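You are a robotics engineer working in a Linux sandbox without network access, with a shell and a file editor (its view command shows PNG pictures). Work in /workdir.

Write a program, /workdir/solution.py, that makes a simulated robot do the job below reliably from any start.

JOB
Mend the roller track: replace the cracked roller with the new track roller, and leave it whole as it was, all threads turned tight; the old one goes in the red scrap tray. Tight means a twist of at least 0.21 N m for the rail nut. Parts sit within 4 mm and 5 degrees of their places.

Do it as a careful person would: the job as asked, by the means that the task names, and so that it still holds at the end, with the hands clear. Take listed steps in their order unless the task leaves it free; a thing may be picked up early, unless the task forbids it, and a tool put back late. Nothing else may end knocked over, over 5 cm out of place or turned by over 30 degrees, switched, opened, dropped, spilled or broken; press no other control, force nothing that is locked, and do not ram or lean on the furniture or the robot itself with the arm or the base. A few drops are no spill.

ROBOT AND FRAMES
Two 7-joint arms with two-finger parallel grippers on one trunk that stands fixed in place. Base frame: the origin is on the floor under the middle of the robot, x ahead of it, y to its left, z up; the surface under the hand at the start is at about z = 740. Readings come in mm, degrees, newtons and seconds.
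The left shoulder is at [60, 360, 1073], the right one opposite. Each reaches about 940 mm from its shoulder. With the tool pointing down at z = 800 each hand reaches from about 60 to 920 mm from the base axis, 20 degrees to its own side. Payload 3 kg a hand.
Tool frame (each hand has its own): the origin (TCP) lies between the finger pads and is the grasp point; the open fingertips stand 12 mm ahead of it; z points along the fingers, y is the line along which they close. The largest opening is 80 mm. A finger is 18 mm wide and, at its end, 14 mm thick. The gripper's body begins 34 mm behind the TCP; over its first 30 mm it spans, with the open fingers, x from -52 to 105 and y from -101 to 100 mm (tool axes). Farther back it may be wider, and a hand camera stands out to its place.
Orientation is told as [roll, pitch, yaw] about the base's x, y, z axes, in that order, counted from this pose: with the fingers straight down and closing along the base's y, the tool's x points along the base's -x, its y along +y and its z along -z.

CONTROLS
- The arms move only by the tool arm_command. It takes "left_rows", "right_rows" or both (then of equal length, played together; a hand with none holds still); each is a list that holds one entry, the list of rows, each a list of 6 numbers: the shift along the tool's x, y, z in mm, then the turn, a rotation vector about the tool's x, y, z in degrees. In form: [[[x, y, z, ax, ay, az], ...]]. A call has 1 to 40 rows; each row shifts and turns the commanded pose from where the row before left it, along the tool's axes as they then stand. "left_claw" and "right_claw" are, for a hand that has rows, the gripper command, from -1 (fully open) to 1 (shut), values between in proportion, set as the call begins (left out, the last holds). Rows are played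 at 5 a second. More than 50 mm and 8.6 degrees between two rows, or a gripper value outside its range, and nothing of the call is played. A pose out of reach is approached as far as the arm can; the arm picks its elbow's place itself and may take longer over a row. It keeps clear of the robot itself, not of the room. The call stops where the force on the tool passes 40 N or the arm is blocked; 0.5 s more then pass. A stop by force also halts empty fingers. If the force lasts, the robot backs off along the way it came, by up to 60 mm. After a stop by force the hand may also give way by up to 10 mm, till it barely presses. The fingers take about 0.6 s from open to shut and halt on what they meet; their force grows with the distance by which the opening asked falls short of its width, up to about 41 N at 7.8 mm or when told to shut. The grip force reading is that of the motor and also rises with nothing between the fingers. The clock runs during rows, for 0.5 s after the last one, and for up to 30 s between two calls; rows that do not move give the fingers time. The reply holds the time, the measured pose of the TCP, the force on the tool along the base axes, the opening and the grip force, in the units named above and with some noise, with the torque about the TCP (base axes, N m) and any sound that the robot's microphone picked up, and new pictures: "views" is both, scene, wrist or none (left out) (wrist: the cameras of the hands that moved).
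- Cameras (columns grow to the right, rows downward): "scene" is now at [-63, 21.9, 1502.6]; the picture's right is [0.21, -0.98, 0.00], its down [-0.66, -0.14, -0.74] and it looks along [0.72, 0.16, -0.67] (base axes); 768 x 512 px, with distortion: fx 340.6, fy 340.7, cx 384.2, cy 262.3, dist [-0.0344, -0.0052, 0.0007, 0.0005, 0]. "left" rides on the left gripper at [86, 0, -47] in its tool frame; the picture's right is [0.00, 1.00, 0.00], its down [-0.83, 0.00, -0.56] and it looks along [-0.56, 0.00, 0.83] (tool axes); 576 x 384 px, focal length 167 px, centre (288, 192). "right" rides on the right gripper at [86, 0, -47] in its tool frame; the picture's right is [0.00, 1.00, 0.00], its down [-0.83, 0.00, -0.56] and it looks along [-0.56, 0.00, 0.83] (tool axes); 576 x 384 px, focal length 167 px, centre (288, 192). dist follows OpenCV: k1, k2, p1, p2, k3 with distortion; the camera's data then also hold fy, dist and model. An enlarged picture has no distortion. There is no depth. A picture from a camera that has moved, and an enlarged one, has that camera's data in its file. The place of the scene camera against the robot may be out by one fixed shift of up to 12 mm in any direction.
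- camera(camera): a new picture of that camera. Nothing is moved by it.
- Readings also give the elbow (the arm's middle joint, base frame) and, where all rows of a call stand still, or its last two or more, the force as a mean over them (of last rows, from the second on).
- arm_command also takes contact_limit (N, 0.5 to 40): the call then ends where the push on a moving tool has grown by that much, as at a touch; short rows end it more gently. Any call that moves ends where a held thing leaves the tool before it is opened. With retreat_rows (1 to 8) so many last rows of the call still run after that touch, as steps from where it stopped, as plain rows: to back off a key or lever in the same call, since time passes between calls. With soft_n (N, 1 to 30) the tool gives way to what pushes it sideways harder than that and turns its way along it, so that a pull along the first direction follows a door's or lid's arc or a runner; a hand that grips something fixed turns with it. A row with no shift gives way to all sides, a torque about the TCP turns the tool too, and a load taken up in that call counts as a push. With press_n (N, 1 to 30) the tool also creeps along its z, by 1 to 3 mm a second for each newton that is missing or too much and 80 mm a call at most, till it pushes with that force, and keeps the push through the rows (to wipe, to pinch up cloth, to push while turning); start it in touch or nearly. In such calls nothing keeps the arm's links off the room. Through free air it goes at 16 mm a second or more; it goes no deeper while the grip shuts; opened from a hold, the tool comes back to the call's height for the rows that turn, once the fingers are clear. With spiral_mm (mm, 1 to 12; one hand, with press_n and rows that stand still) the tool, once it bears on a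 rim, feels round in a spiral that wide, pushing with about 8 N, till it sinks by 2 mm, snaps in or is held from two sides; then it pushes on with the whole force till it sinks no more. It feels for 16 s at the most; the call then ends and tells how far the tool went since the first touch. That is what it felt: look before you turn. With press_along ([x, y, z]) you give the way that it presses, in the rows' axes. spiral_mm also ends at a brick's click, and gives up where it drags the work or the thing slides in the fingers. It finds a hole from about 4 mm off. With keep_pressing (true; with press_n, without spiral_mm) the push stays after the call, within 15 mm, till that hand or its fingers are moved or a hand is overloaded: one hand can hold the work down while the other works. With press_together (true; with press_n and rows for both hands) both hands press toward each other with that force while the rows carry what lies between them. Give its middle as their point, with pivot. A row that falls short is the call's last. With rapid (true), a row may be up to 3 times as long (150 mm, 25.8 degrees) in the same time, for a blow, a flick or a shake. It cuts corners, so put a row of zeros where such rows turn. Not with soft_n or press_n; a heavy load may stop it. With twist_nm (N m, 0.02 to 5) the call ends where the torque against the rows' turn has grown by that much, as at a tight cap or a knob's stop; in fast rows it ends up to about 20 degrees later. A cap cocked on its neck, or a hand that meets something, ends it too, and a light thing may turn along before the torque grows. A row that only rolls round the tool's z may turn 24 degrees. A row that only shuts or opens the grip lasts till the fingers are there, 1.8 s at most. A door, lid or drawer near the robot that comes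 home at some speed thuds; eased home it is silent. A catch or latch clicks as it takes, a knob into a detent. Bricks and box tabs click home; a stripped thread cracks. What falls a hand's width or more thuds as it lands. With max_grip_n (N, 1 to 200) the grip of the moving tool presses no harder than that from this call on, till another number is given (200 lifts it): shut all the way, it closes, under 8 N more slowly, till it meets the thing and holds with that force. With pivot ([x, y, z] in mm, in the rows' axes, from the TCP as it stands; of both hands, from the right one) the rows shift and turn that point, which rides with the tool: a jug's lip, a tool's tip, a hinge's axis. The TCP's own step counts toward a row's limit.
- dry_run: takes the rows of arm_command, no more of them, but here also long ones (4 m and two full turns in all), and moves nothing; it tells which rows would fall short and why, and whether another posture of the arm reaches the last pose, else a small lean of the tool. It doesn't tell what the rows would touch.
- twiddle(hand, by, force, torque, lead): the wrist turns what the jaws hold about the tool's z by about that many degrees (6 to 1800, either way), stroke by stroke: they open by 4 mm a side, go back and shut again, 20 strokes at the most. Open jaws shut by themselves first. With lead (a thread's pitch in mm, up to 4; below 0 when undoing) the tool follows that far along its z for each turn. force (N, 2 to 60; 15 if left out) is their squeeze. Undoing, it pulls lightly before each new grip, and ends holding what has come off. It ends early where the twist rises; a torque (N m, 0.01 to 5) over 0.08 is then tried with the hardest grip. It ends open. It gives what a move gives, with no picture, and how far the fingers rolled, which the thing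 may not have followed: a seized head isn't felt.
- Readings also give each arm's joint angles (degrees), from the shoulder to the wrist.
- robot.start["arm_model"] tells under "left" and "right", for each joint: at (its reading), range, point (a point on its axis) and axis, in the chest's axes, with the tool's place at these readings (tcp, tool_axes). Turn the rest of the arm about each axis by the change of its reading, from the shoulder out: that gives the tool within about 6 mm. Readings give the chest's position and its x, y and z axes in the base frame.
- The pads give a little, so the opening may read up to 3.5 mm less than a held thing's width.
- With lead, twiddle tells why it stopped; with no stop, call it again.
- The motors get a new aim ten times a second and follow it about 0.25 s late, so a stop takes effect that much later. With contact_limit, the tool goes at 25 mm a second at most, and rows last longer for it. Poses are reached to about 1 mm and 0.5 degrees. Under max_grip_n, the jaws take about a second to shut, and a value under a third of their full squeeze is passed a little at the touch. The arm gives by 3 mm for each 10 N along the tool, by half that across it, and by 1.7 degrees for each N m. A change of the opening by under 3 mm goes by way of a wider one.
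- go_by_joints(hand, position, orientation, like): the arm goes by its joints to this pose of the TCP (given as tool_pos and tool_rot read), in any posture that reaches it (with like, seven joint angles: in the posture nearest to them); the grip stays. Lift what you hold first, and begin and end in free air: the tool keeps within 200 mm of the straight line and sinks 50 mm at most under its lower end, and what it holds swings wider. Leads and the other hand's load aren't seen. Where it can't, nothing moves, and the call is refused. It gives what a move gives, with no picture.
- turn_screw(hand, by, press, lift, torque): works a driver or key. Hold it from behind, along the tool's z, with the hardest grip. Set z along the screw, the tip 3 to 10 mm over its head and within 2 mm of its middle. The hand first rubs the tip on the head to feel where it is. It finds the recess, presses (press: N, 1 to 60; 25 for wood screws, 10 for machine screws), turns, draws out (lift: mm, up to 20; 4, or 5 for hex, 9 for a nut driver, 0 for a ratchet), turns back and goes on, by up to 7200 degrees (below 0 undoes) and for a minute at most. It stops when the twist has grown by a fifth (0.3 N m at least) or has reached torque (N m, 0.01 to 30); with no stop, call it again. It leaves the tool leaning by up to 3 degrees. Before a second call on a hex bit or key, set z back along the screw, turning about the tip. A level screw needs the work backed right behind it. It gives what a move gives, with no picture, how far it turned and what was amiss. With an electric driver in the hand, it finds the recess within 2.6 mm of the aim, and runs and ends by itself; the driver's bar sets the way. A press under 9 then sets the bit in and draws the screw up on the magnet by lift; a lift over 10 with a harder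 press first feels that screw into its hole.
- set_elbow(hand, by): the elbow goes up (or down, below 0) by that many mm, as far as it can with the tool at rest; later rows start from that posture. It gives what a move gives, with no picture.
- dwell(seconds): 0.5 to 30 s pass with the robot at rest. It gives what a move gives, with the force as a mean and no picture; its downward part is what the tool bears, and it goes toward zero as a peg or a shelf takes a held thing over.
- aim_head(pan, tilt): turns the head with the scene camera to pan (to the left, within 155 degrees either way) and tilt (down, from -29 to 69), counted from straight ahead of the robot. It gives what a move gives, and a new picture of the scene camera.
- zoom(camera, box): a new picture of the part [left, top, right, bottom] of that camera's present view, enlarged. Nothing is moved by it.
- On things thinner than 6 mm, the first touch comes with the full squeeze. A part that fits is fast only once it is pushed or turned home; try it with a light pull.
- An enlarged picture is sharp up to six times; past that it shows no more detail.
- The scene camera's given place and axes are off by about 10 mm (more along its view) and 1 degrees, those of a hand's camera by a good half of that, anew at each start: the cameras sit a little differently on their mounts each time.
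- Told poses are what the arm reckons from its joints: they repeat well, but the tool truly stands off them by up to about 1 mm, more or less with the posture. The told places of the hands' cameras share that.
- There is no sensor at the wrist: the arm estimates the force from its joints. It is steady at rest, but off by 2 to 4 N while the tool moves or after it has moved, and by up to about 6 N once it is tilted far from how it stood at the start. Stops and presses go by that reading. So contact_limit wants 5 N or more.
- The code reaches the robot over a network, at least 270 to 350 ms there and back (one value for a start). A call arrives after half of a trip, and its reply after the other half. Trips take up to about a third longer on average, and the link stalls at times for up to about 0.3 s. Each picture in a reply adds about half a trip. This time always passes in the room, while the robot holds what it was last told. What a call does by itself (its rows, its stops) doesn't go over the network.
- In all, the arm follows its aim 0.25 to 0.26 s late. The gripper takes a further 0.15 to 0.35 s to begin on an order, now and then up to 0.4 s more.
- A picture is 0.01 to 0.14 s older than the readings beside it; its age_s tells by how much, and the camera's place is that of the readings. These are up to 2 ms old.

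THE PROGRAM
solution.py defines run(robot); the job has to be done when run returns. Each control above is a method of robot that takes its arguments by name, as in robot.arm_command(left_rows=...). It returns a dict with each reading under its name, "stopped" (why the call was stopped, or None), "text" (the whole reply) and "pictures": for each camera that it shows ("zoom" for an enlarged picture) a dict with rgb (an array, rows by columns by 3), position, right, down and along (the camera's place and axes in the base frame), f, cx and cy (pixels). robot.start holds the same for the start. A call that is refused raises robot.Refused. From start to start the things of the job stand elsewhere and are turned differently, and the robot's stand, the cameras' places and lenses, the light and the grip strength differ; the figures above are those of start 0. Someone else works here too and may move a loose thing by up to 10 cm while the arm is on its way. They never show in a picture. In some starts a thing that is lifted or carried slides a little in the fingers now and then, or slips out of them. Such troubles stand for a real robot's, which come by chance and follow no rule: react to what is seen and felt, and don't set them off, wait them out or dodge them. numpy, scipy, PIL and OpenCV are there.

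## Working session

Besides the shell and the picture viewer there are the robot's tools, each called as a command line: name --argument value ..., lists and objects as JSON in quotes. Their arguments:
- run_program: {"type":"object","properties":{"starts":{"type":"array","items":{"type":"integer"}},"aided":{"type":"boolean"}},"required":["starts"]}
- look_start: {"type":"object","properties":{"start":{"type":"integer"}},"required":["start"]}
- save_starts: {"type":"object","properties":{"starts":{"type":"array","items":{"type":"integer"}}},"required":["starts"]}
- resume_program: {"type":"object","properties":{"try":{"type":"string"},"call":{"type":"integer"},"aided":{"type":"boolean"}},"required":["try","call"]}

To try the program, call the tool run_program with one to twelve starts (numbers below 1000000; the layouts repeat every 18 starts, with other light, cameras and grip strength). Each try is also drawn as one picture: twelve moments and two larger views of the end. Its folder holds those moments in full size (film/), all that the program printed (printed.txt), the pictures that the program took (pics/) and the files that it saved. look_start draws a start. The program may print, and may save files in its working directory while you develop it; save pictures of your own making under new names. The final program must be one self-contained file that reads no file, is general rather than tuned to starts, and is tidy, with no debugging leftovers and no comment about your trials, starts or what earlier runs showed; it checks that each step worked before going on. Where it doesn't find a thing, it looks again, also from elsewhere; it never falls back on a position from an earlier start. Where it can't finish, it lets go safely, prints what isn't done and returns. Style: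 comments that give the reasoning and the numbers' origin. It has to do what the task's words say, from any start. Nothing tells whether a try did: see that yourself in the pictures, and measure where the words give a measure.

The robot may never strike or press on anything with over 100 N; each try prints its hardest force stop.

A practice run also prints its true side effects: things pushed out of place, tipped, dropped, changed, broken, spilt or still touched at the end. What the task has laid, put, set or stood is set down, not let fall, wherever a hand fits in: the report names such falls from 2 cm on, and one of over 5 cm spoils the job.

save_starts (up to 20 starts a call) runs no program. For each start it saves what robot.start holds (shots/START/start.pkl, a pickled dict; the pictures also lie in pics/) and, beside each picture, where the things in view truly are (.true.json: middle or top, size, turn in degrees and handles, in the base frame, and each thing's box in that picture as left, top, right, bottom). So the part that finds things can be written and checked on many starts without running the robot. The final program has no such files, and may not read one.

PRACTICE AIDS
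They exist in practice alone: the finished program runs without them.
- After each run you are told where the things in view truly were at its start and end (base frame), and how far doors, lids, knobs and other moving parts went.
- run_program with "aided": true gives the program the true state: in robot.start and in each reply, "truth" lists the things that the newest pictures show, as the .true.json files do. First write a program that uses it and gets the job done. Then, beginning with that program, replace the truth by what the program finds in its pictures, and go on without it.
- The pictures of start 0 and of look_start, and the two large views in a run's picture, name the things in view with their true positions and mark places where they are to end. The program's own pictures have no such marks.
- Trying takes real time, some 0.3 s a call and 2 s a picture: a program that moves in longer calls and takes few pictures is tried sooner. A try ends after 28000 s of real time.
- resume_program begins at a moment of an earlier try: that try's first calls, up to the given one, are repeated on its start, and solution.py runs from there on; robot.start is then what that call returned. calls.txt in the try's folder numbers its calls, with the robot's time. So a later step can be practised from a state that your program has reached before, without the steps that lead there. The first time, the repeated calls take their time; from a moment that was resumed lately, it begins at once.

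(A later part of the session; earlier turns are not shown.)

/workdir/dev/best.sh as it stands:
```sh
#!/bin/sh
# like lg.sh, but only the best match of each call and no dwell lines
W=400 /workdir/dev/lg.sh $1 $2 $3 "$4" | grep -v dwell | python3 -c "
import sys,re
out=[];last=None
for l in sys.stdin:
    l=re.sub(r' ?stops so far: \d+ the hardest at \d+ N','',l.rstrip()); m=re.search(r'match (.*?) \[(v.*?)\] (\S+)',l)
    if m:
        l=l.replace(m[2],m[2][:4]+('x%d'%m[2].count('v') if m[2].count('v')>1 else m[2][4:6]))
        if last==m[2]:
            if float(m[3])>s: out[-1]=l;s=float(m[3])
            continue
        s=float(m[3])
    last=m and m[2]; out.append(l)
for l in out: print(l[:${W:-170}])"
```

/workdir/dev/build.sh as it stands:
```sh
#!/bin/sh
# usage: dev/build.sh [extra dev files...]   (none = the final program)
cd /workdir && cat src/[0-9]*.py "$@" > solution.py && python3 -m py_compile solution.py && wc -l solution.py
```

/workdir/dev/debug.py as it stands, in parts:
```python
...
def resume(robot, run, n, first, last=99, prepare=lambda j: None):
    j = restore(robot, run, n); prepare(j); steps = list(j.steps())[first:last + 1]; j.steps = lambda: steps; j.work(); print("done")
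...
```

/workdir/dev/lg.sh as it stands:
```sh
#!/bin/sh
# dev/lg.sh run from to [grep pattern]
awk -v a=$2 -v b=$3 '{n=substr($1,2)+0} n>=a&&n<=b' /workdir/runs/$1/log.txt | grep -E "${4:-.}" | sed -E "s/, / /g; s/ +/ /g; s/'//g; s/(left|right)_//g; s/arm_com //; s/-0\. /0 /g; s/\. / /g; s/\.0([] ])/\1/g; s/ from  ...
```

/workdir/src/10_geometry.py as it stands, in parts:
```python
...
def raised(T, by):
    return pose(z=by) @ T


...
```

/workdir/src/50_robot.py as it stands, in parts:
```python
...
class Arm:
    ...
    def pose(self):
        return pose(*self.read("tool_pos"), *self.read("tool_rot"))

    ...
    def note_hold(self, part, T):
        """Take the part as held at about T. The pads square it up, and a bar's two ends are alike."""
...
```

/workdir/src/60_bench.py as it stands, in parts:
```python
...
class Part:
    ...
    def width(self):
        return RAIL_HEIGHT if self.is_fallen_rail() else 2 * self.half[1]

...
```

run_program --starts '[63,65,71]' --aided true

```text
start 63: the program ran to its end; ended at 1424 s after 530 calls; force stops 0; side effects: none; picture: runs/043_start63/film.png
truly, at the start (base frame, mm): track roller middle [627.0, 250.0, 785.0], turned -90.0 degrees; track roller middle [660.0, 606.0, 771.0], turned -63.0 degrees; track roller middle [777.0, 250.0, 785.0], turned -90.0 degrees; track roller middle [852.0, 250.0, 785.0], turned -90.0 degrees; guide rail middle [740.0, 365.0, 810.0], turned -90.0 degrees; guide rail middle [740.0, 135.0, 810.0], turned -90.0 degrees; rail nut middle [740.0, 365.0, 839.0], turned -90.0 degrees; rail nut middle [740.0, 135.0, 839.0], turned -90.0 degrees; cracked roller middle [702.0, 250.0, 785.0], turned -90.0 degrees; red scrap tray top [740.0, -120.0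, 745.0], turned -90.0 degrees
truly, at the end (base frame, mm): track roller middle [627.0, 250.0, 785.0], turned -90.0 degrees; track roller middle [702.0, 251.0, 785.0], turned -90.0 degrees; track roller middle [777.0, 250.0, 785.0], turned -90.0 degrees; track roller middle [852.0, 250.0, 785.0], turned -90.0 degrees; guide rail middle [740.0, 365.0, 810.0], turned -90.0 degrees; guide rail middle [741.0, 135.0, 810.0], turned -90.0 degrees; rail nut middle [740.0, 365.0, 839.0], turned -25.0 degrees; rail nut middle [740.0, 135.0, 839.0], turned 104.0 degrees; cracked roller middle [742.0, -119.0, 770.0], turned 180.0 degrees; red scrap tray top [740.0, -120.0, 745.0], turned -90.0 degrees
[238 665s] Setback: the left nut has left the fingers.
[435 1214s] The left nut holds against 0.42 N m.
[523 1406s] The right nut holds against 0.41 N m.
[526 1410s] The track is mended.

start 65: the program ran to its end; ended at 1120 s after 466 calls; force stops 0; side effects: none; picture: runs/043_start65/film.png
truly, at the start (base frame, mm): track roller middle [578.0, 200.0, 785.0], turned -90.0 degrees; track roller middle [409.0, 410.0, 765.0], turned 66.0 degrees; track roller middle [728.0, 200.0, 785.0], turned -90.0 degrees; track roller middle [803.0, 200.0, 785.0], turned -90.0 degrees; guide rail middle [690.0, 315.0, 810.0], turned -90.0 degrees; guide rail middle [690.0, 85.0, 810.0], turned -90.0 degrees; rail nut middle [690.0, 315.0, 839.0], turned -90.0 degrees; rail nut middle [690.0, 85.0, 839.0], turned -90.0 degrees; cracked roller middle [653.0, 200.0, 785.0], turned -90.0 degrees; red scrap tray top [690.0, -170.0, 745.0], turned -90.0 degrees; red scrap tray middle [690.0, -170.0, 760.0], turned -90.0 degrees
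truly, at the end (base frame, mm): track roller middle [578.0, 200.0, 785.0], turned -90.0 degrees; track roller middle [653.0, 201.0, 785.0], turned 90.0 degrees; track roller middle [728.0, 200.0, 785.0], turned -90.0 degrees; track roller middle [803.0, 200.0, 785.0], turned -90.0 degrees; guide rail middle [691.0, 315.0, 810.0], turned -90.0 degrees; guide rail middle [691.0, 85.0, 810.0], turned -90.0 degrees; rail nut middle [690.0, 315.0, 839.0], turned 56.0 degrees; rail nut middle [690.0, 85.0, 839.0], turned 151.0 degrees; cracked roller middle [693.0, -168.0, 770.0], turned -180.0 degrees; red scrap tray top [690.0, -170.0, 745.0], turned -90.0 degrees; roller rest middle [610.0, 520.0, 749.0], turned -90.0 degrees
[352 878s] The left nut holds against 0.35 N m.
[459 1101s] The right nut holds against 0.29 N m.
[462 1106s] The track is mended.

start 71: the program ran to its end; ended at 1203 s after 488 calls; force stops 0; side effects: none; picture: runs/043_start71/film.png
truly, at the start (base frame, mm): track roller middle [528.0, 150.0, 785.0], turned -90.0 degrees; track roller middle [630.0, 477.0, 771.0], turned -54.0 degrees; track roller middle [678.0, 150.0, 785.0], turned -90.0 degrees; track roller middle [753.0, 150.0, 785.0], turned -90.0 degrees; guide rail middle [640.0, 265.0, 810.0], turned -90.0 degrees; guide rail middle [640.0, 35.0, 810.0], turned -90.0 degrees; rail nut middle [640.0, 265.0, 839.0], turned -90.0 degrees; rail nut middle [640.0, 35.0, 839.0], turned -90.0 degrees; cracked roller middle [603.0, 150.0, 785.0], turned -90.0 degrees; red scrap tray top [640.0, -220.0, 745.0], turned -90.0 degrees; red scrap tray middle [640.0, -220.0, 760.0], turned -90.0 degrees; roller rest middle [630.0, 477.0, 749.0], turned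 -54.0 degrees; leaflet middle [843.0, 538.0, 873.0], turned -93.0 degrees
truly, at the end (base frame, mm): track roller middle [528.0, 150.0, 785.0], turned -90.0 degrees; track roller middle [602.0, 150.0, 785.0], turned -90.0 degrees; track roller middle [678.0, 150.0, 785.0], turned -90.0 degrees; track roller middle [753.0, 150.0, 785.0], turned -90.0 degrees; guide rail middle [641.0, 265.0, 810.0], turned -90.0 degrees; guide rail middle [641.0, 35.0, 810.0], turned -90.0 degrees; rail nut middle [640.0, 265.0, 839.0], turned 125.0 degrees; rail nut middle [640.0, 35.0, 839.0], turned -73.0 degrees; cracked roller middle [643.0, -220.0, 770.0], turned -180.0 degrees; red scrap tray top [640.0, -220.0, 745.0], turned -90.0 degrees
[88 286s] Setback: the right nut has left the fingers.
[175 536s] Setback: the cracked roller has left the fingers.
[375 976s] The left nut holds against 0.60 N m.
[481 1185s] The right nut holds against 0.44 N m.
[484 1188s] The track is mended.
```

```bash
cd /workdir && grep -h "## Next" runs/043_start71/log.txt | sed -n 4,6p; grep -h "## Next" runs/043_start63/log.txt | sed -n 9,11p; N=$(grep -h "Next: take off the right rail" runs/043_start71/log.txt | sed -E 's/\[([0-9]+).*/\1/'); cat > dev/x1.py <<E
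def run(robot):
    def prepare(j):
        a = j.rig.left; a.load, a.held, a.span = j.rails[1], pose(z=-11), 21.0
        for nut in j.nuts: nut.lost = False
    resume(robot, "043_start71", $N, 4, 4, prepare)
E
dev/build.sh dev/debug.py dev/x1.py
```

```text
[119 389] ## Next: take off the left rail.
[134 428] ## Next: take off the right rail.
[149 463] ## Next: take off the cracked roller.
[189 540] ## Next: fit the left rail.
[208 586] ## Next: fit the right rail.
[228 635] ## Next: screw the left nut tight.
1813 solution.py
```

resume_program --try "039_start71" --call 116 --aided true

```text
start 71: the program ran to its end; ended at 461 s after 33 calls; force stops 0; side effects: none; picture: runs/044_start71/film.png
truly, at the start (base frame, mm): track roller middle [528.0, 150.0, 785.0], turned -90.0 degrees; track roller middle [630.0, 477.0, 771.0], turned -54.0 degrees; track roller middle [678.0, 150.0, 785.0], turned -90.0 degrees; track roller middle [753.0, 150.0, 785.0], turned -90.0 degrees; guide rail middle [640.0, 265.0, 810.0], turned -90.0 degrees; guide rail middle [640.0, 35.0, 810.0], turned -90.0 degrees; rail nut middle [640.0, 265.0, 839.0], turned -90.0 degrees; rail nut middle [640.0, 35.0, 839.0], turned -90.0 degrees; cracked roller middle [603.0, 150.0, 785.0], turned -90.0 degrees; red scrap tray top [640.0, -220.0, 745.0], turned -90.0 degrees; red scrap tray middle [640.0, -220.0, 760.0], turned -90.0 degrees; roller rest middle [630.0, 477.0, 749.0], turned -54.0 degrees; leaflet middle [843.0, 538.0, 873.0], turned -93.0 degrees
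truly, at the end (base frame, mm): track roller middle [528.0, 150.0, 785.0], turned -90.0 degrees; track roller middle [630.0, 477.0, 771.0], turned -54.0 degrees; track roller middle [678.0, 150.0, 785.0], turned -90.0 degrees; track roller middle [753.0, 150.0, 785.0], turned -90.0 degrees; guide rail middle [455.0, 380.0, 760.0], turned -90.0 degrees; guide rail middle [598.0, -80.0, 760.0], turned -90.0 degrees; rail nut middle [499.0, 461.0, 749.0], turned 113.0 degrees; rail nut middle [428.0, -179.0, 749.0], turned -17.0 degrees; cracked roller middle [603.0, 150.0, 785.0], turned -90.0 degrees; red scrap tray top [640.0, -220.0, 745.0], turned -90.0 degrees; red scrap tray middle [640.0, -220.0, 760.0], turned -90.0 degrees
[140 372s] Setback: the right rail has left the fingers.
[167 460s] The track is mended.
[167 460s] done
```

```bash
cd /workdir && cat > dev/x1.py <<E
def run(robot):
    def prepare(j):
        a = j.rig.left; a.span = a.width(); a.note_hold(j.rails[1], raised(a.pose(), -11))
    resume(robot, "043_start63", 208, 9, 9, prepare)
E
dev/build.sh dev/debug.py dev/x1.py
```

```text
1812 solution.py
```

resume_program --try "039_start63" --call 239 --aided true

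```text
start 63: the program ran to its end; ended at 810 s after 42 calls; force stops 0; side effects: none; picture: runs/045_start63/film.png
truly, at the start (base frame, mm): track roller middle [627.0, 250.0, 785.0], turned -90.0 degrees; track roller middle [660.0, 606.0, 771.0], turned -63.0 degrees; track roller middle [777.0, 250.0, 785.0], turned -90.0 degrees; track roller middle [852.0, 250.0, 785.0], turned -90.0 degrees; guide rail middle [740.0, 365.0, 810.0], turned -90.0 degrees; guide rail middle [740.0, 135.0, 810.0], turned -90.0 degrees; rail nut middle [740.0, 365.0, 839.0], turned -90.0 degrees; rail nut middle [740.0, 135.0, 839.0], turned -90.0 degrees; cracked roller middle [702.0, 250.0, 785.0], turned -90.0 degrees; red scrap tray top [740.0, -120.0, 745.0], turned -90.0 degrees
truly, at the end (base frame, mm): track roller middle [627.0, 250.0, 785.0], turned -90.0 degrees; track roller middle [703.0, 251.0, 785.0], turned -90.0 degrees; track roller middle [777.0, 250.0, 785.0], turned -90.0 degrees; track roller middle [852.0, 250.0, 785.0], turned -90.0 degrees; guide rail middle [739.0, 365.0, 810.0], turned -90.0 degrees; guide rail middle [741.0, 135.0, 810.0], turned -91.0 degrees; rail nut middle [553.0, 578.0, 749.0], turned -52.0 degrees; rail nut middle [526.0, -70.0, 749.0], turned 8.0 degrees; cracked roller middle [742.0, -119.0, 770.0], turned 180.0 degrees; red scrap tray top [740.0, -120.0, 745.0], turned -90.0 degrees; red scrap tray middle [740.0, -120.0, 760.0], turned -90.0 degrees
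[219 732s] Setback: the right rail has slid in the fingers.
[250 810s] The track is mended.
[250 810s] done
```

```bash
cd /workdir && cp -r src bak/src_045 && dev/build.sh dev/debug.py
```

```text
1808 solution.py
```

run_program --starts '[72,73,74,75,76,77,78,79,80,81,82,83]' --aided true

```text
start 72: the program ran to its end; ended at 1263 s after 505 calls; force stops 0; side effects: none; picture: runs/046_start72/film.png
truly, at the start (base frame, mm): track roller middle [628.0, 200.0, 785.0], turned -90.0 degrees; track roller middle [571.0, 489.0, 771.0], turned -103.0 degrees; track roller middle [778.0, 200.0, 785.0], turned -90.0 degrees; track roller middle [853.0, 200.0, 785.0], turned -90.0 degrees; guide rail middle [740.0, 315.0, 810.0], turned -90.0 degrees; guide rail middle [740.0, 85.0, 810.0], turned -90.0 degrees; rail nut middle [740.0, 315.0, 839.0], turned -90.0 degrees; rail nut middle [740.0, 85.0, 839.0], turned -90.0 degrees; cracked roller middle [703.0, 200.0, 785.0], turned -90.0 degrees; red scrap tray top [740.0, -170.0, 745.0], turned -90.0 degrees; roller rest middle [571.0, 489.0, 749.0], turned -103.0 degrees; red scrap tray middle [740.0, -170.0, 760.0], turned -90.0 degrees
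truly, at the end (base frame, mm): track roller middle [628.0, 200.0, 785.0], turned -90.0 degrees; track roller middle [703.0, 201.0, 785.0], turned -90.0 degrees; track roller middle [778.0, 200.0, 785.0], turned -90.0 degrees; track roller middle [853.0, 200.0, 785.0], turned -90.0 degrees; guide rail middle [741.0, 314.0, 810.0], turned -90.0 degrees; guide rail middle [739.0, 84.0, 810.0], turned -90.0 degrees; rail nut middle [740.0, 315.0, 839.0], turned 44.0 degrees; rail nut middle [740.0, 85.0, 839.0], turned -152.0 degrees; cracked roller middle [742.0, -171.0, 770.0], turned -180.0 degrees; red scrap tray top [740.0, -170.0, 745.0], turned -90.0 degrees; roller rest middle [571.0, 489.0, 749.0], turned -103.0 degrees
[331 853s] The left nut holds against 0.47 N m.
[344 890s] Setback: the right nut has left the fingers.
[498 1244s] The right nut holds against 0.50 N m.
[501 1248s] The track is mended.

start 73: the program ran to its end; ended at 1149 s after 425 calls; force stops 0; side effects: none; picture: runs/046_start73/film.png
truly, at the start (base frame, mm): track roller middle [678.0, 150.0, 785.0], turned -90.0 degrees; track roller middle [860.0, 457.0, 765.0], turned 67.0 degrees; track roller middle [828.0, 150.0, 785.0], turned -90.0 degrees; track roller middle [903.0, 150.0, 785.0], turned -90.0 degrees; guide rail middle [790.0, 265.0, 810.0], turned -90.0 degrees; guide rail middle [790.0, 35.0, 810.0], turned -90.0 degrees; rail nut middle [790.0, 265.0, 839.0], turned -90.0 degrees; rail nut middle [790.0, 35.0, 839.0], turned -90.0 degrees; cracked roller middle [753.0, 150.0, 785.0], turned -90.0 degrees; red scrap tray top [790.0, -220.0, 745.0], turned -90.0 degrees; red scrap tray middle [790.0, -220.0, 760.0], turned -90.0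 degrees
truly, at the end (base frame, mm): track roller middle [678.0, 150.0, 785.0], turned -90.0 degrees; track roller middle [753.0, 151.0, 785.0], turned 90.0 degrees; track roller middle [828.0, 150.0, 785.0], turned -90.0 degrees; track roller middle [903.0, 150.0, 785.0], turned -90.0 degrees; guide rail middle [790.0, 266.0, 810.0], turned -90.0 degrees; guide rail middle [791.0, 36.0, 810.0], turned -90.0 degrees; rail nut middle [790.0, 265.0, 839.0], turned 19.0 degrees; rail nut middle [790.0, 35.0, 839.0], turned 147.0 degrees; cracked roller middle [794.0, -220.0, 770.0], turned -180.0 degrees; red scrap tray top [790.0, -220.0, 745.0], turned -90.0 degrees
[330 932s] The left nut holds against 0.38 N m.
[417 1128s] The right nut holds against 0.33 N m.
[420 1131s] The track is mended.

start 74: the program ran to its end; ended at 1171 s after 488 calls; force stops 0; side effects: none; picture: runs/046_start74/film.png
truly, at the start (base frame, mm): track roller middle [578.0, 200.0, 785.0], turned -90.0 degrees; track roller middle [643.0, 493.0, 771.0], turned -54.0 degrees; track roller middle [728.0, 200.0, 785.0], turned -90.0 degrees; track roller middle [803.0, 200.0, 785.0], turned -90.0 degrees; guide rail middle [690.0, 315.0, 810.0], turned -90.0 degrees; guide rail middle [690.0, 85.0, 810.0], turned -90.0 degrees; rail nut middle [690.0, 315.0, 839.0], turned -90.0 degrees; rail nut middle [690.0, 85.0, 839.0], turned -90.0 degrees; cracked roller middle [653.0, 200.0, 785.0], turned -90.0 degrees; red scrap tray top [690.0, -170.0, 745.0], turned -90.0 degrees; red scrap tray middle [690.0, -170.0, 760.0], turned -90.0 degrees; roller rest middle [643.0, 493.0, 749.0], turned -54.0 degrees
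truly, at the end (base frame, mm): track roller middle [578.0, 200.0, 785.0], turned -90.0 degrees; track roller middle [653.0, 201.0, 785.0], turned -90.0 degrees; track roller middle [728.0, 200.0, 785.0], turned -90.0 degrees; track roller middle [803.0, 200.0, 785.0], turned -90.0 degrees; guide rail middle [691.0, 315.0, 810.0], turned -90.0 degrees; guide rail middle [691.0, 85.0, 810.0], turned -90.0 degrees; rail nut middle [690.0, 315.0, 839.0], turned 40.0 degrees; rail nut middle [690.0, 85.0, 839.0], turned 53.0 degrees; cracked roller middle [692.0, -169.0, 770.0], turned -180.0 degrees; red scrap tray top [690.0, -170.0, 745.0], turned -90.0 degrees
[334 872s] The left nut holds against 0.32 N m.
[480 1152s] The right nut holds against 0.35 N m.
[483 1156s] The track is mended.

start 75: the program ran to its end; ended at 1194 s after 468 calls; force stops 0; side effects: none; picture: runs/046_start75/film.png
truly, at the start (base frame, mm): track roller middle [578.0, 150.0, 785.0], turned -90.0 degrees; track roller middle [463.0, 471.0, 765.0], turned 94.0 degrees; track roller middle [728.0, 150.0, 785.0], turned -90.0 degrees; track roller middle [803.0, 150.0, 785.0], turned -90.0 degrees; guide rail middle [690.0, 265.0, 810.0], turned -90.0 degrees; guide rail middle [690.0, 35.0, 810.0], turned -90.0 degrees; rail nut middle [690.0, 265.0, 839.0], turned -90.0 degrees; rail nut middle [690.0, 35.0, 839.0], turned -90.0 degrees; cracked roller middle [653.0, 150.0, 785.0], turned -90.0 degrees; red scrap tray top [690.0, -220.0, 745.0], turned -90.0 degrees; red scrap tray middle [690.0, -220.0, 760.0], turned -90.0 degrees; roller rest middle [610.0, 470.0, 749.0], turned -90.0 degrees; leaflet middle [886.0, 566.0, 873.0], turned -102.0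 degrees
truly, at the end (base frame, mm): track roller middle [578.0, 150.0, 785.0], turned -90.0 degrees; track roller middle [652.0, 150.0, 785.0], turned 90.0 degrees; track roller middle [728.0, 150.0, 785.0], turned -90.0 degrees; track roller middle [803.0, 150.0, 785.0], turned -90.0 degrees; guide rail middle [691.0, 265.0, 810.0], turned -90.0 degrees; guide rail middle [691.0, 35.0, 810.0], turned -91.0 degrees; rail nut middle [690.0, 265.0, 839.0], turned -66.0 degrees; rail nut middle [690.0, 35.0, 839.0], turned 39.0 degrees; cracked roller middle [693.0, -221.0, 770.0], turned -180.0 degrees; red scrap tray top [690.0, -220.0, 745.0], turned -90.0 degrees
[353 953s] The left nut holds against 0.26 N m.
[461 1173s] The right nut holds against 0.47 N m.
[464 1178s] The track is mended.

start 76: the program ran to its end; ended at 1648 s after 592 calls; force stops 0; side effects: none; picture: runs/046_start76/film.png
truly, at the start (base frame, mm): track roller middle [577.0, 100.0, 785.0], turned -90.0 degrees; track roller middle [719.0, 300.0, 765.0], turned 1.0 degrees; track roller middle [727.0, 100.0, 785.0], turned -90.0 degrees; track roller middle [802.0, 100.0, 785.0], turned -90.0 degrees; guide rail middle [690.0, 215.0, 810.0], turned -90.0 degrees; guide rail middle [690.0, -15.0, 810.0], turned -90.0 degrees; rail nut middle [690.0, 215.0, 839.0], turned -90.0 degrees; rail nut middle [690.0, -15.0, 839.0], turned -90.0 degrees; cracked roller middle [652.0, 100.0, 785.0], turned -90.0 degrees; red scrap tray top [690.0, -270.0, 745.0], turned -90.0 degrees; roller rest middle [610.0, 420.0, 749.0], turned -90.0 degrees; red scrap tray middle [690.0, -270.0, 760.0], turned -90.0 degrees
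truly, at the end (base frame, mm): track roller middle [577.0, 100.0, 785.0], turned -90.0 degrees; track roller middle [653.0, 100.0, 785.0], turned -90.0 degrees; track roller middle [727.0, 100.0, 785.0], turned -90.0 degrees; track roller middle [802.0, 100.0, 785.0], turned -90.0 degrees; guide rail middle [690.0, 215.0, 810.0], turned -90.0 degrees; guide rail middle [690.0, -15.0, 810.0], turned -90.0 degrees; rail nut middle [690.0, 215.0, 839.0], turned -103.0 degrees; rail nut middle [690.0, -15.0, 839.0], turned 88.0 degrees; cracked roller middle [693.0, -270.0, 770.0], turned -180.0 degrees; red scrap tray top [690.0, -270.0, 745.0], turned -90.0 degrees
[90 290s] Setback: the right nut has left the fingers.
[122 459s] Setback: the fingers missed the right nut.
[144 545s] Setback: the fingers missed the right nut.
[175 657s] Setback: the left arm falls short of its goal.
[420 1218s] The left nut holds against 0.44 N m.
[585 1627s] The right nut holds against 0.48 N m.
[588 1632s] The track is mended.

start 77: the program ran to its end; ended at 1228 s after 457 calls; force stops 0; side effects: none; picture: runs/046_start77/film.png
truly, at the start (base frame, mm): track roller middle [628.0, 150.0, 785.0], turned -90.0 degrees; track roller middle [733.0, 332.0, 765.0], turned -5.0 degrees; track roller middle [778.0, 150.0, 785.0], turned -90.0 degrees; track roller middle [853.0, 150.0, 785.0], turned -90.0 degrees; guide rail middle [740.0, 265.0, 810.0], turned -90.0 degrees; guide rail middle [740.0, 35.0, 810.0], turned -90.0 degrees; rail nut middle [740.0, 265.0, 839.0], turned -90.0 degrees; rail nut middle [740.0, 35.0, 839.0], turned -90.0 degrees; cracked roller middle [703.0, 150.0, 785.0], turned -90.0 degrees; red scrap tray top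 [740.0, -220.0, 745.0], turned -90.0 degrees; roller rest middle [660.0, 470.0, 749.0], turned -90.0 degrees; red scrap tray middle [740.0, -220.0, 760.0], turned -90.0 degrees
truly, at the end (base frame, mm): track roller middle [628.0, 150.0, 785.0], turned -90.0 degrees; track roller middle [703.0, 150.0, 785.0], turned -90.0 degrees; track roller middle [778.0, 150.0, 785.0], turned -90.0 degrees; track roller middle [853.0, 150.0, 785.0], turned -90.0 degrees; guide rail middle [741.0, 265.0, 810.0], turned -90.0 degrees; guide rail middle [741.0, 34.0, 810.0], turned -90.0 degrees; rail nut middle [740.0, 265.0, 839.0], turned 83.0 degrees; rail nut middle [740.0, 35.0, 839.0], turned 90.0 degrees; cracked roller middle [743.0, -217.0, 770.0], turned -180.0 degrees; red scrap tray top [740.0, -220.0, 745.0], turned -90.0 degrees
[162 512s] Setback: the cracked roller has left the fingers.
[342 979s] The left nut holds against 0.31 N m.
[449 1208s] The right nut holds against 0.30 N m.
[452 1211s] The track is mended.

start 78: the program ran to its end; ended at 1549 s after 599 calls; force stops 0; side effects: none; picture: runs/046_start78/film.png
truly, at the start (base frame, mm): track roller middle [578.0, 150.0, 785.0], turned -90.0 degrees; track roller middle [449.0, 386.0, 765.0], turned -117.0 degrees; track roller middle [728.0, 150.0, 785.0], turned -90.0 degrees; track roller middle [803.0, 150.0, 785.0], turned -90.0 degrees; guide rail middle [690.0, 265.0, 810.0], turned -90.0 degrees; guide rail middle [690.0, 35.0, 810.0], turned -90.0 degrees; rail nut middle [690.0, 265.0, 839.0], turned -90.0 degrees; rail nut middle [690.0, 35.0, 839.0], turned -90.0 degrees; cracked roller middle [653.0, 150.0, 785.0], turned -90.0 degrees; red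 scrap tray top [690.0, -220.0, 745.0], turned -90.0 degrees; red scrap tray middle [690.0, -220.0, 760.0], turned -90.0 degrees; roller rest middle [610.0, 470.0, 749.0], turned -90.0 degrees
truly, at the end (base frame, mm): track roller middle [578.0, 150.0, 785.0], turned -90.0 degrees; track roller middle [652.0, 151.0, 785.0], turned -90.0 degrees; track roller middle [728.0, 150.0, 785.0], turned -90.0 degrees; track roller middle [803.0, 150.0, 785.0], turned -90.0 degrees; guide rail middle [691.0, 264.0, 810.0], turned -90.0 degrees; guide rail middle [691.0, 34.0, 810.0], turned 90.0 degrees; rail nut middle [690.0, 265.0, 839.0], turned 11.0 degrees; rail nut middle [690.0, 35.0, 839.0], turned 112.0 degrees; cracked roller middle [672.0, -221.0, 770.0], turned 180.0 degrees; red scrap tray top [690.0, -222.0, 745.0], turned -90.0 degrees
[219 626s] Setback: the right rail has left the fingers.
[240 709s] Setback: the fingers met something on their way to the right rail.
[323 961s] Setback: the left nut doesn't go on its stud.
[334 982s] Setback: the left nut doesn't go on its stud.
[351 1020s] Setback: the left nut has left the fingers.
[467 1292s] The left nut holds against 0.43 N m.
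[592 1529s] The right nut holds against 0.45 N m.
[595 1533s] The track is mended.

start 79: the program ran to its end; ended at 1130 s after 432 calls; force stops 0; side effects: none; picture: runs/046_start79/film.png
truly, at the start (base frame, mm): track roller middle [578.0, 100.0, 785.0], turned -90.0 degrees; track roller middle [566.0, 387.0, 771.0], turned -88.0 degrees; track roller middle [728.0, 100.0, 785.0], turned -90.0 degrees; track roller middle [803.0, 100.0, 785.0], turned -90.0 degrees; guide rail middle [690.0, 215.0, 810.0], turned -90.0 degrees; guide rail middle [690.0, -15.0, 810.0], turned -90.0 degrees; rail nut middle [690.0, 215.0, 839.0], turned -90.0 degrees; rail nut middle [690.0, -15.0, 839.0], turned -90.0 degrees; cracked roller middle [653.0, 100.0, 785.0], turned -90.0 degrees; red scrap tray top [690.0, -270.0, 745.0], turned -90.0 degrees; roller rest middle [566.0, 387.0, 749.0], turned -88.0 degrees; red scrap tray middle [690.0, -270.0, 760.0], turned -90.0 degrees; leaflet middle [845.0, 521.0, 873.0], turned -98.0 degrees
truly, at the end (base frame, mm): track roller middle [578.0, 100.0, 785.0], turned -90.0 degrees; track roller middle [653.0, 99.0, 785.0], turned -90.0 degrees; track roller middle [728.0, 100.0, 785.0], turned -90.0 degrees; track roller middle [803.0, 100.0, 785.0], turned -90.0 degrees; guide rail middle [690.0, 214.0, 810.0], turned -90.0 degrees; guide rail middle [690.0, -15.0, 810.0], turned -90.0 degrees; rail nut middle [690.0, 215.0, 839.0], turned 21.0 degrees; rail nut middle [690.0, -15.0, 839.0], turned 86.0 degrees; cracked roller middle [693.0, -270.0, 770.0], turned 180.0 degrees; red scrap tray top [690.0, -270.0, 745.0], turned -90.0 degrees
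[338 915s] The left nut holds against 0.53 N m.
[424 1109s] The right nut holds against 0.39 N m.
[427 1113s] The track is mended.

start 80: the program ran to its end; ended at 1134 s after 450 calls; force stops 0; side effects: none; picture: runs/046_start80/film.png
truly, at the start (base frame, mm): track roller middle [628.0, 200.0, 785.0], turned -90.0 degrees; track roller middle [726.0, 570.0, 771.0], turned -84.0 degrees; track roller middle [778.0, 200.0, 785.0], turned -90.0 degrees; track roller middle [853.0, 200.0, 785.0], turned -90.0 degrees; guide rail middle [740.0, 315.0, 810.0], turned -90.0 degrees; guide rail middle [740.0, 85.0, 810.0], turned -90.0 degrees; rail nut middle [740.0, 315.0, 839.0], turned -90.0 degrees; rail nut middle [740.0, 85.0, 839.0], turned -90.0 degrees; cracked roller middle [703.0, 200.0, 785.0], turned -90.0 degrees; red scrap tray top [740.0, -170.0, 745.0], turned -90.0 degrees; red scrap tray middle [740.0, -170.0, 760.0], turned -90.0 degrees
truly, at the end (base frame, mm): track roller middle [628.0, 200.0, 785.0], turned -90.0 degrees; track roller middle [702.0, 201.0, 785.0], turned -90.0 degrees; track roller middle [778.0, 200.0, 785.0], turned -90.0 degrees; track roller middle [853.0, 200.0, 785.0], turned -90.0 degrees; guide rail middle [740.0, 314.0, 810.0], turned -90.0 degrees; guide rail middle [740.0, 84.0, 810.0], turned -90.0 degrees; rail nut middle [740.0, 315.0, 839.0], turned 10.0 degrees; rail nut middle [740.0, 85.0, 839.0], turned 75.0 degrees; cracked roller middle [742.0, -170.0, 770.0], turned -179.0 degrees; red scrap tray top [740.0, -170.0, 745.0], turned -90.0 degrees
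[318 878s] The left nut holds against 0.42 N m.
[443 1116s] The right nut holds against 0.22 N m.
[446 1119s] The track is mended.

start 81: the program ran to its end; ended at 1267 s after 505 calls; force stops 0; side effects: none; picture: runs/046_start81/film.png
truly, at the start (base frame, mm): track roller middle [628.0, 250.0, 785.0], turned -90.0 degrees; track roller middle [660.0, 606.0, 771.0], turned -63.0 degrees; track roller middle [778.0, 250.0, 785.0], turned -90.0 degrees; track roller middle [853.0, 250.0, 785.0], turned -90.0 degrees; guide rail middle [740.0, 365.0, 810.0], turned -90.0 degrees; guide rail middle [740.0, 135.0, 810.0], turned -90.0 degrees; rail nut middle [740.0, 365.0, 839.0], turned -90.0 degrees; rail nut middle [740.0, 135.0, 839.0], turned -90.0 degrees; cracked roller middle [703.0, 250.0, 785.0], turned -90.0 degrees; red scrap tray top [740.0, -120.0, 745.0], turned -90.0 degrees; red scrap tray middle [740.0, -120.0, 760.0], turned -90.0 degrees
truly, at the end (base frame, mm): track roller middle [628.0, 250.0, 785.0], turned -90.0 degrees; track roller middle [702.0, 250.0, 785.0], turned -90.0 degrees; track roller middle [778.0, 250.0, 785.0], turned -90.0 degrees; track roller middle [853.0, 250.0, 785.0], turned -90.0 degrees; guide rail middle [740.0, 365.0, 810.0], turned -90.0 degrees; guide rail middle [740.0, 134.0, 810.0], turned -90.0 degrees; rail nut middle [740.0, 365.0, 839.0], turned -35.0 degrees; rail nut middle [740.0, 135.0, 839.0], turned 62.0 degrees; cracked roller middle [744.0, -120.0, 770.0], turned -180.0 degrees; red scrap tray top [740.0, -120.0, 745.0], turned -90.0 degrees
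[106 337s] Setback: the left rail has left the fingers.
[391 1031s] The left nut holds against 0.46 N m.
[498 1249s] The right nut holds against 0.42 N m.
[501 1253s] The track is mended.

start 82: the program ran to its end; ended at 1081 s after 427 calls; force stops 0; side effects: none; picture: runs/046_start82/film.png
truly, at the start (base frame, mm): track roller middle [578.0, 150.0, 785.0], turned -90.0 degrees; track roller middle [496.0, 412.0, 771.0], turned -57.0 degrees; track roller middle [728.0, 150.0, 785.0], turned -90.0 degrees; track roller middle [803.0, 150.0, 785.0], turned -90.0 degrees; guide rail middle [690.0, 265.0, 810.0], turned -90.0 degrees; guide rail middle [690.0, 35.0, 810.0], turned -90.0 degrees; rail nut middle [690.0, 265.0, 839.0], turned -90.0 degrees; rail nut middle [690.0, 35.0, 839.0], turned -90.0 degrees; cracked roller middle [653.0, 150.0, 785.0], turned -90.0 degrees; red scrap tray top [690.0, -220.0, 745.0], turned -90.0 degrees; red scrap tray middle [690.0, -220.0, 760.0], turned -90.0 degrees; roller rest middle [496.0, 412.0, 749.0], turned -57.0 degrees
truly, at the end (base frame, mm): track roller middle [578.0, 150.0, 785.0], turned -90.0 degrees; track roller middle [652.0, 151.0, 785.0], turned -90.0 degrees; track roller middle [728.0, 150.0, 785.0], turned -90.0 degrees; track roller middle [803.0, 150.0, 785.0], turned -90.0 degrees; guide rail middle [689.0, 265.0, 810.0], turned -90.0 degrees; guide rail middle [691.0, 35.0, 810.0], turned -90.0 degrees; rail nut middle [690.0, 265.0, 839.0], turned -70.0 degrees; rail nut middle [690.0, 35.0, 839.0], turned 134.0 degrees; cracked roller middle [691.0, -220.0, 770.0], turned -180.0 degrees; red scrap tray top [690.0, -220.0, 745.0], turned -90.0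 degrees; roller rest middle [496.0, 412.0, 749.0], turned -57.0 degrees
[313 834s] The left nut holds against 0.46 N m.
[420 1061s] The right nut holds against 0.48 N m.
[423 1066s] The track is mended.

start 83: the program ran to its end; ended at 1324 s after 479 calls; force stops 0; side effects: none; picture: runs/046_start83/film.png
truly, at the start (base frame, mm): track roller middle [577.0, 200.0, 785.0], turned -90.0 degrees; track roller middle [409.0, 410.0, 765.0], turned 67.0 degrees; track roller middle [727.0, 200.0, 785.0], turned -90.0 degrees; track roller middle [802.0, 200.0, 785.0], turned -90.0 degrees; guide rail middle [690.0, 315.0, 810.0], turned -90.0 degrees; guide rail middle [690.0, 85.0, 810.0], turned -90.0 degrees; rail nut middle [690.0, 315.0, 839.0], turned -90.0 degrees; rail nut middle [690.0, 85.0, 839.0], turned -90.0 degrees; cracked roller middle [652.0, 200.0, 785.0], turned -90.0 degrees; red scrap tray top [690.0, -170.0, 745.0], turned -90.0 degrees; roller rest middle [610.0, 520.0, 749.0], turned -90.0 degrees; red scrap tray middle [690.0, -170.0, 760.0], turned -90.0 degrees
truly, at the end (base frame, mm): track roller middle [577.0, 200.0, 785.0], turned -90.0 degrees; track roller middle [653.0, 201.0, 785.0], turned 90.0 degrees; track roller middle [727.0, 200.0, 785.0], turned -90.0 degrees; track roller middle [802.0, 200.0, 785.0], turned -90.0 degrees; guide rail middle [690.0, 315.0, 810.0], turned -90.0 degrees; guide rail middle [691.0, 85.0, 810.0], turned -90.0 degrees; rail nut middle [690.0, 315.0, 839.0], turned -25.0 degrees; rail nut middle [690.0, 85.0, 839.0], turned -61.0 degrees; cracked roller middle [689.0, -170.0, 770.0], turned -180.0 degrees; red scrap tray top [690.0, -170.0, 745.0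], turned -90.0 degrees; roller rest middle [610.0, 520.0, 749.0], turned -90.0 degrees
[89 296s] Setback: the right nut has left the fingers.
[109 379s] Setback: the fingers missed the right nut.
[285 854s] Setback: the left nut has left the fingers.
[383 1108s] The left nut holds against 0.46 N m.
[472 1306s] The right nut holds against 0.45 N m.
[475 1309s] The track is mended.
```

```bash
cd /workdir && W=190 dev/best.sh 046_start76 112 178 'match|##|grip_n|STOP|short' | cut -c1-190 | head -40; echo; W=190 dev/best.sh 046_start76 171 177 | head
```

```text
[114 411] match rail nut [v110x3] 0.60 [ 589.6 -188.4 754.1 90.2 13 -101.2] TRUE [584 -187 755] yaw 79 tilt 90
[116 445] match rail nut [v116_l] 0.86 [ 583.3 -186.7 756.2 -89.8 11.6 -101.2] TRUE [584 -187 755] yaw 79 tilt 90
[118 449] match rail nut [v118_l] 0.86 [ 583.2 -186.3 756.3 -89.8 11.9 -101.2] TRUE [584 -187 755] yaw 79 tilt 90
[121 457] l {rows: 4 max_grip_n: 200 claw: 1.0} [585.3 -184.7 762.4] [0 -20 -75] [-1 -0.4 -0.6] 17.7 38.1 tz 0.03 j [-22 23 -22]
[122 459] ## Setback: the fingers missed the right nut.
[124 462] match rail nut [v124_l] 0.30 [ 581.5 -188.7 747 -89.8 17.3 -101.2] TRUE [583 -179 755] yaw 106 tilt 90
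[124 462] ## Looking for the right nut.
[130 477] match rail nut [v126x3] 0.86 [ 587.7 -178.1 753.4 86.3 -2.5 -77.1] TRUE [583 -179 755] yaw 106 tilt 90
[136 495] match rail nut [v132x3] 0.70 [ 588.3 -177.6 754.2 89.8 -4.7 -74.5] TRUE [583 -179 755] yaw 106 tilt 90
[138 531] match rail nut [v138_l] 0.76 [ 583.1 -177.6 756.5 -90.2 -11.5 -74.5] TRUE [583 -179 755] yaw 106 tilt 90
[140 535] match rail nut [v140_l] 0.90 [ 583.2 -178 756.1 -90.2 -11.6 -74.5] TRUE [583 -179 755] yaw 106 tilt 90
[143 544] l {rows: 4 max_grip_n: 200 claw: 1.0} [588.5 -173.3 768.3] [-0.2 -20.1 -119.9] [0.9 -1.3 -1.6] 17.4 37.8 tz 0.01 j [-20 45 -74]
[144 545] ## Setback: the fingers missed the right nut.
[146 548] match rail nut [v146_l] 0.18 [ 586.5 -179.8 755.5 -90.2 -20.7 -74.5] TRUE [586 -178 755] yaw -121 tilt 90
[146 548] ## Looking for the right nut.
[152 563] match rail nut [v148x3] 0.77 [ 585 -177.6 754.4 91.2 17.7 57.7] TRUE [586 -178 755] yaw -121 tilt 90
[158 586] match rail nut [v154x3] 0.64 [ 589.8 -180.8 754.5 88.5 -8.1 -121.5] TRUE [586 -178 755] yaw -121 tilt 90
[160 621] match rail nut [v160_l] 0.80 [ 584.9 -177.3 755.6 -91.5 -4.5 -121.6] TRUE [586 -178 755] yaw -121 tilt 90
[162 625] match rail nut [v162_l] 0.80 [ 585 -176.9 755.9 -91.5 -4.7 -121.6] TRUE [586 -178 755] yaw -121 tilt 90
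[165 634] l {rows: 4 max_grip_n: 200 claw: 1.0} [586.2 -176.3 762.4] [0.1 -19.9 -60.1] [1 -0.3 -0.5] 31 38.2 tz 0.06 j [-23 19 -3]
[168 639] match rail nut [v168_l] 0.61 [ 586.6 -176.5 819.1 -158.3 79.2 141.4] TRUE [585 -177 818] yaw -122 tilt 90
[171 649] match rail nut [v171_l] 0.74 [ 451.9 -214.5 803.9 -106.9 81.3 13.6] TRUE [453 -214 803] yaw 100 tilt 83
[173 653] l {rows: 23 cl: 7.0} [453.2 -214.2 809.8] [0.1 -28.7 119.7] [2 -1 -1.3] 31 37.4 tz -0.03 j [-33 106 -178] left hand out of reach approached as far as the arm can: row 1 (row 1: the
[174 656] l {rows: 23 cl: 7.0} [452.2 -213.2 790.6] [0 -28.8 119.7] [0.7 -0.6 0.2] 31 37.7 tz -0.31 j [-24 103 -180] left hand out of reach approached as far as the arm can: row 8 (row 8: th
[175 657] l {rows: 16 cl: 7.0} [451.8 -212.2 782.2] [0 -28.9 120.2] [1.5 0.6 -1.3] 31 37.8 tz -0.16 j [-15 102 -181] left hand out of reach approached as far as the arm can: row 4 (row 4: th
[175 657] ## Setback: the left arm falls short of its goal.
[178 661] match rail nut [v178_l] 0.75 [ 449.9 -209.9 799 -106.9 81 13.5] TRUE [451 -209 798] yaw 101 tilt 82

[171 649] match rail nut [v171_l] 0.74 [ 451.9 -214.5 803.9 -106.9 81.3 13.6] TRUE [453 -214 803] yaw 100 tilt 83
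[171 649] held right nut [-0.8 -6.7 59.4]
[172 652] l {rows: 1} [453 -214.2 809.5] [0.1 -28.7 119.7] [0.7 -0.3 -1.5] 31 38.5 tz -0.21 j [-33 107 -179]
[173 653] l {rows: 23 cl: 7.0} [453.2 -214.2 809.8] [0.1 -28.7 119.7] [2 -1 -1.3] 31 37.4 tz -0.03 j [-33 106 -178] left hand out of reach approached as far as the arm can: row 1 (row 1: the
[174 656] l {rows: 23 cl: 7.0} [452.2 -213.2 790.6] [0 -28.8 119.7] [0.7 -0.6 0.2] 31 37.7 tz -0.31 j [-24 103 -180] left hand out of reach approached as far as the arm can: row 8 (row 8: th
[175 657] l {rows: 16 cl: 7.0} [451.8 -212.2 782.2] [0 -28.9 120.2] [1.5 0.6 -1.3] 31 37.8 tz -0.16 j [-15 102 -181] left hand out of reach approached as far as the arm can: row 4 (row 4: th
[175 657] ## Setback: the left arm falls short of its goal.
[176 660] l {rows: 6 cl: 14.0} [451.8 -212.3 805.6] [0 -28.9 120.2] [1.5 0.5 -2.2] 31 37.5 tz -0.29 j [-15 100 -180]
```

```bash
cd /workdir && W=170 dev/best.sh 046_start78 305 352 | head -60; echo;  W=170 dev/best.sh 046_start83 103 115 | head -14
```

```text
[305 917] l {rows: 4} [691.4 34.9 865.3] [-0.1 -0.1 -0.2] [0.2 0.9 -0.2] 33.9 0.1 tz -0.08 j [5 50 24]
[306 918] l {rows: 5 claw: 0.15} [691.1 35.1 881.4] [-0.1 -0.1 -0.2] [-0.1 2.2 -1.4] 33.9 0 tz -0.19 j [5 52 24]
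[307 918] match guide rail [v307_l] 0.99 [690.9 34.2 811.1 -0.1 0.1 -0.3] TRUE [691 34 810] yaw 90 tilt 0
[307 918] ## Next: screw the left nut tight.
[308 926] l {rows: 26 claw: -0.05} [705.5 344.1 816.1] [-0.2 0.2 -74.7] [-0.5 -1.4 -0.5] 41.9 0 tz -0.15 j [-5 38 -70]
[309 926] match rail nut [v309_l] 0.90 [704.9 343.6 749.6 -0.1 0.3 -81.3] TRUE [705 342 749] yaw -51 tilt 0
[310 928] l {rows: 5 claw: -0.05} [704.4 343.9 800.9] [-0.2 0.2 -74.7] [-1.4 -0.5 -0.2] 41.9 0 tz 0.12 j [-5 37 -70]
[311 932] l {rows: 12 cl: 9.0} [704.9 343.7 756.6] [-0.2 0.2 -75.2] [-0.1 -0.1 1] 41.9 0 tz 0.11 j [-6 33 -70]
[312 934] l {rows: 4 max_grip_n: 200 claw: 1.0} [704.3 343.5 756.3] [-0.2 0.2 -75.2] [-0.7 0.6 0.1] 29.1 34.8 tz -0.02 j [-6 33 -70]
[313 941] l {rows: 33 cl: 14.0} [704.1 343.8 885] [-0.2 0.2 -75.2] [-0.1 -0.2 -0.3] 29.1 34.9 tz -0.17 j [-4 45 -71]
[315 942] match rail nut [v315_l] 0.77 [703.6 344.2 878.3 -0.1 1.9 -81.8] TRUE [704 342 878] yaw -51 tilt 0
[315 942] held left nut [-0.5 -6.5 1.7]
[316 948] l {rows: 18} [691.6 265.4 883.9] [-0.3 -1.7 36.4] [0.6 1.4 0.6] 29.1 34.8 tz -0.1 j [8 42 40]
[318 949] match rail nut [v318_l] 0.82 [690.5 264.5 877.8 -0.3 0.4 28.5] TRUE [692 266 877] yaw 60 tilt 2
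[318 949] held left nut [-1.6 -5.9 2.1]
[319 951] l {rows: 1} [692.7 265.3 883.9] [0.2 -2 36.8] [0.4 1.3 0.6] 29.1 35.1 tz -0.06 j [8 42 41]
[320 954] l {rows: 17 cl: 7.0} [692.5 266.3 862.6] [0.2 -2 36.8] [0 -0.7 1.5] 29.1 35.1 tz 0.11 j [9 40 40]  STOP10 the force on the tool changed by as much as was asked;
[321 960] l {rows: 3 press_n: 6 spiral_mm: 3} [689.8 264.6 854] [-0.2 -1.8 36.8] [0.2 -1.3 2.8] 29.1 34.6 tz -0.07 j [9 39 40]  the left tool went since the first touch: 
[323 961] match rail nut [v323_l] 0.72 [687.3 262.9 848.3 -0.4 2.8 28.4] TRUE [690 265 846] yaw 60 tilt 0
[323 961] held left nut [-3.2 -5.6 4.6]
[323 961] ## Setback: the left nut doesnt go on its stud.
[324 965] l {rows: 8 cl: 14.0} [689.8 264.8 883.7] [-0.2 -1.8 36.8] [1.3 1.2 -1.4] 29.1 34.8 tz -0.31 j [8 42 40]
[326 966] match rail nut [v326_l] 0.89 [687.9 263.1 877.7 -0.3 2.7 34.5] TRUE [690 265 876] yaw 60 tilt 0
[326 966] held left nut [-2.8 -5.8 4.5]
[327 968] l {rows: 5} [692.5 266.7 883] [0.1 -4.4 36.4] [0.8 -0.6 0.7] 29.1 35.3 tz -0.04 j [6 39 42]
[329 970] match rail nut [v329_l] 0.83 [690.5 265.4 877 0.1 0.2 25.4] TRUE [693 267 875] yaw 60 tilt 3
[329 970] held left nut [-2.6 -5.9 4.6]
[330 972] l {rows: 1} [692.4 266.5 883] [0.1 -4.4 36.4] [0.6 0 0.2] 29.1 34.6 tz -0.11 j [6 39 42]
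[331 974] l {rows: 17 cl: 7.0} [692.6 266.1 862.9] [0.1 -4.4 36.4] [-1.1 -0.4 -0.1] 29.1 35 tz 0.08 j [7 37 42]  STOP10 the force on the tool changed by as much as was as
[332 980] l {rows: 3 press_n: 6 spiral_mm: 3} [689.4 264.3 854.2] [-0.1 -4.3 36.4] [-0.2 -0.7 0.6] 29 34.9 tz 0.08 j [7 36 42]  the left tool went since the first touch: 
[334 982] match rail nut [v334_l] 0.72 [687.3 263 848.1 -0.3 3.3 26.6] TRUE [690 265 846] yaw 59 tilt 0
[334 982] held left nut [-2.9 -5.8 7.6]
[334 982] ## Setback: the left nut doesnt go on its stud.
[335 986] l {rows: 10 cl: 14.0} [689 264.7 892.5] [0 -4.3 36.4] [0 0.8 -0.9] 29 34.8 tz -0.29 j [6 40 42]
[337 987] match rail nut [v337_l] 0.77 [687.1 262.8 886.5 -0.1 2.5 33.9] TRUE [690 265 885] yaw 59 tilt 0
[337 987] held left nut [-3.2 -5.8 6.8]
[338 993] l {rows: 20} [707.3 360.2 776.7] [0.1 -7.1 -60] [0 -0.4 0.2] 29 34.6 tz 0.16 j [2 29 -65]
[340 994] match rail nut [v340_l] 0.61 [705.8 363.3 770 -0.3 5.4 -64.6] TRUE [708 358 769] yaw -37 tilt 3
[340 994] held left nut [-4.1 -6.5 12.5]
[341 997] l {rows: 1} [706.6 359.3 776.6] [-0.2 -12.4 -60] [-1.2 0.6 0.8] 29 34.4 tz -0.02 j [6 26 -70]
[342 1000] l {rows: 13 cl: 7.0} [706.5 359.1 757.1] [0.2 -12.5 -60.1] [-0.5 0 -0.4] 29 34.7 tz 0 j [6 24 -70]  STOP13 the force on the tool changed by as much as was aske
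[343 1002] l {rows: 1 claw: -0.03} [705.6 359 757.3] [0.2 -12.5 -60.1] [-0.9 0.6 -1.2] 41 0.1 tz -0.08 j [6 24 -70]
[344 1003] l {rows: 4} [704.9 359.8 801] [0.2 -12.5 -60] [-0.8 -0.2 -1.6] 41 0.1 tz 0.08 j [6 27 -70]
[345 1006] l {rows: 6 claw: -0.05} [705.5 361.7 816.6] [-0.2 0.2 -60] [-2.1 0.5 0] 42 0.1 tz -0.08 j [-4 38 -58]
[346 1006] match rail nut [v346_l] 0.85 [707.2 355.7 749.6 0.2 0.1 -66.8] TRUE [707 355 749] yaw -37 tilt 0
[347 1009] l {rows: 5 claw: -0.05} [706.6 355.5 807.1] [-0.2 0.2 -60] [-1.4 1.5 0.2] 42 0 tz -0.04 j [-4 38 -57]
[348 1012] l {rows: 13 cl: 9.0} [707.5 355.7 756] [-0.2 0.3 -60] [-2.1 0 -0.4] 42 0.1 tz 0.01 j [-4 34 -57]
[349 1014] l {rows: 4 max_grip_n: 200 claw: 1.0} [707.5 355.6 756.1] [-0.2 0.2 -60] [-1.7 0.2 -0.1] 29 35 tz 0.06 j [-4 34 -57]
[350 1018] l {rows: 34 cl: 14.0} [706.8 355.9 816.6] [-0.2 0.2 -60] [-1.3 -0.1 -0.7] 0 27.5 tz -0.13 j [-4 39 -57]  STOP17 the held thing left the tool; the commanded pos
[351 1020] l {rows: 1 claw: -0.02} [707 355.7 817.1] [-0.1 0.2 -60] [-1.6 0.4 -1.7] 41.3 0 tz -0.1 j [-4 39 -57]
[351 1020] ## Setback: the left nut has left the fingers.
[351 1020] ## Looking for the left nut.
[352 1025] l {rows: 20} [751.2 380.3 996.4] [-0.2 -0.1 -148.2] [-1 0.2 0.1] 41.3 0.1 tz -0.05 j [-10 63 -144]

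[103 367] match rail nut [v103_l] 0.84 [ 515 -82.7 748.1 -2.9 -1 -101.3] TRUE [516 -83 749] yaw 109 tilt 0
[104 369] l {rows: 5 claw: -0.05} [514.2 -82.3 814.7] [-0.1 0.1 -89.9] [0.9 2.2 0.2] 42 0 tz -0.1 j [-32 42 -26]
[105 369] match rail nut [v105_l] 0.86 [ 515 -82.8 747.9 -2.9 -1 -102 ] TRUE [516 -83 749] yaw 109 tilt 0
[106 372] l {rows: 5 claw: -0.05} [515.2 -83.1 800] [-0.2 0.2 -89.9] [0.5 2.4 -1.1] 42 0.1 tz -0.08 j [-33 41 -25]
[107 375] l {rows: 12 cl: 9.0} [515.5 -82.8 754.4] [-0.1 0.2 -89.9] [0.4 1.4 1.5] 42 0.1 tz -0.25 j [-35 37 -24]
[108 378] l {rows: 4 max_grip_n: 200 claw: 1.0} [515.3 -82.8 754.4] [-0.1 -0.1 -89.9] [1.1 1.6 -0.5] 0 27.2 tz -0.14 j [-35 37 -24]
[109 379] l {rows: 1 claw: -0.05} [515.3 -82.8 754.4] [-0.1 -0.1 -89.9] [0.9 1.3 -0.5] 42 0 tz -0.16 j [-35 37 -24]
[109 379] ## Setback: the fingers missed the right nut.
[110 381] l {rows: 5 claw: -0.05} [515.1 -82.9 814.9] [-0.1 -0.1 -89.9] [0.6 0.6 -0.7] 42 0 tz -0.13 j [-31 41 -26]
[111 381] match rail nut [v111_l] 0.00 [533 -90.3 750.3 -3.1 -0.4 -90.4] TRUE [428 -48 749] yaw 107 tilt 0
[111 381] ## Looking for the right nut.
[112 386] l {rows: 17} [563.1 -95.1 969.7] [0.2 0.3 167.9] [0.4 1.4 -0.7] 42 0 tz -0.05 j [-38 65 -129]
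[114 391] l {rows: 18} [514.4 -32.7 969.9] [0.1 -0.1 -86] [0.4 2.7 -0.6] 42 0 tz -0.04 j [-18 52 -33]
```

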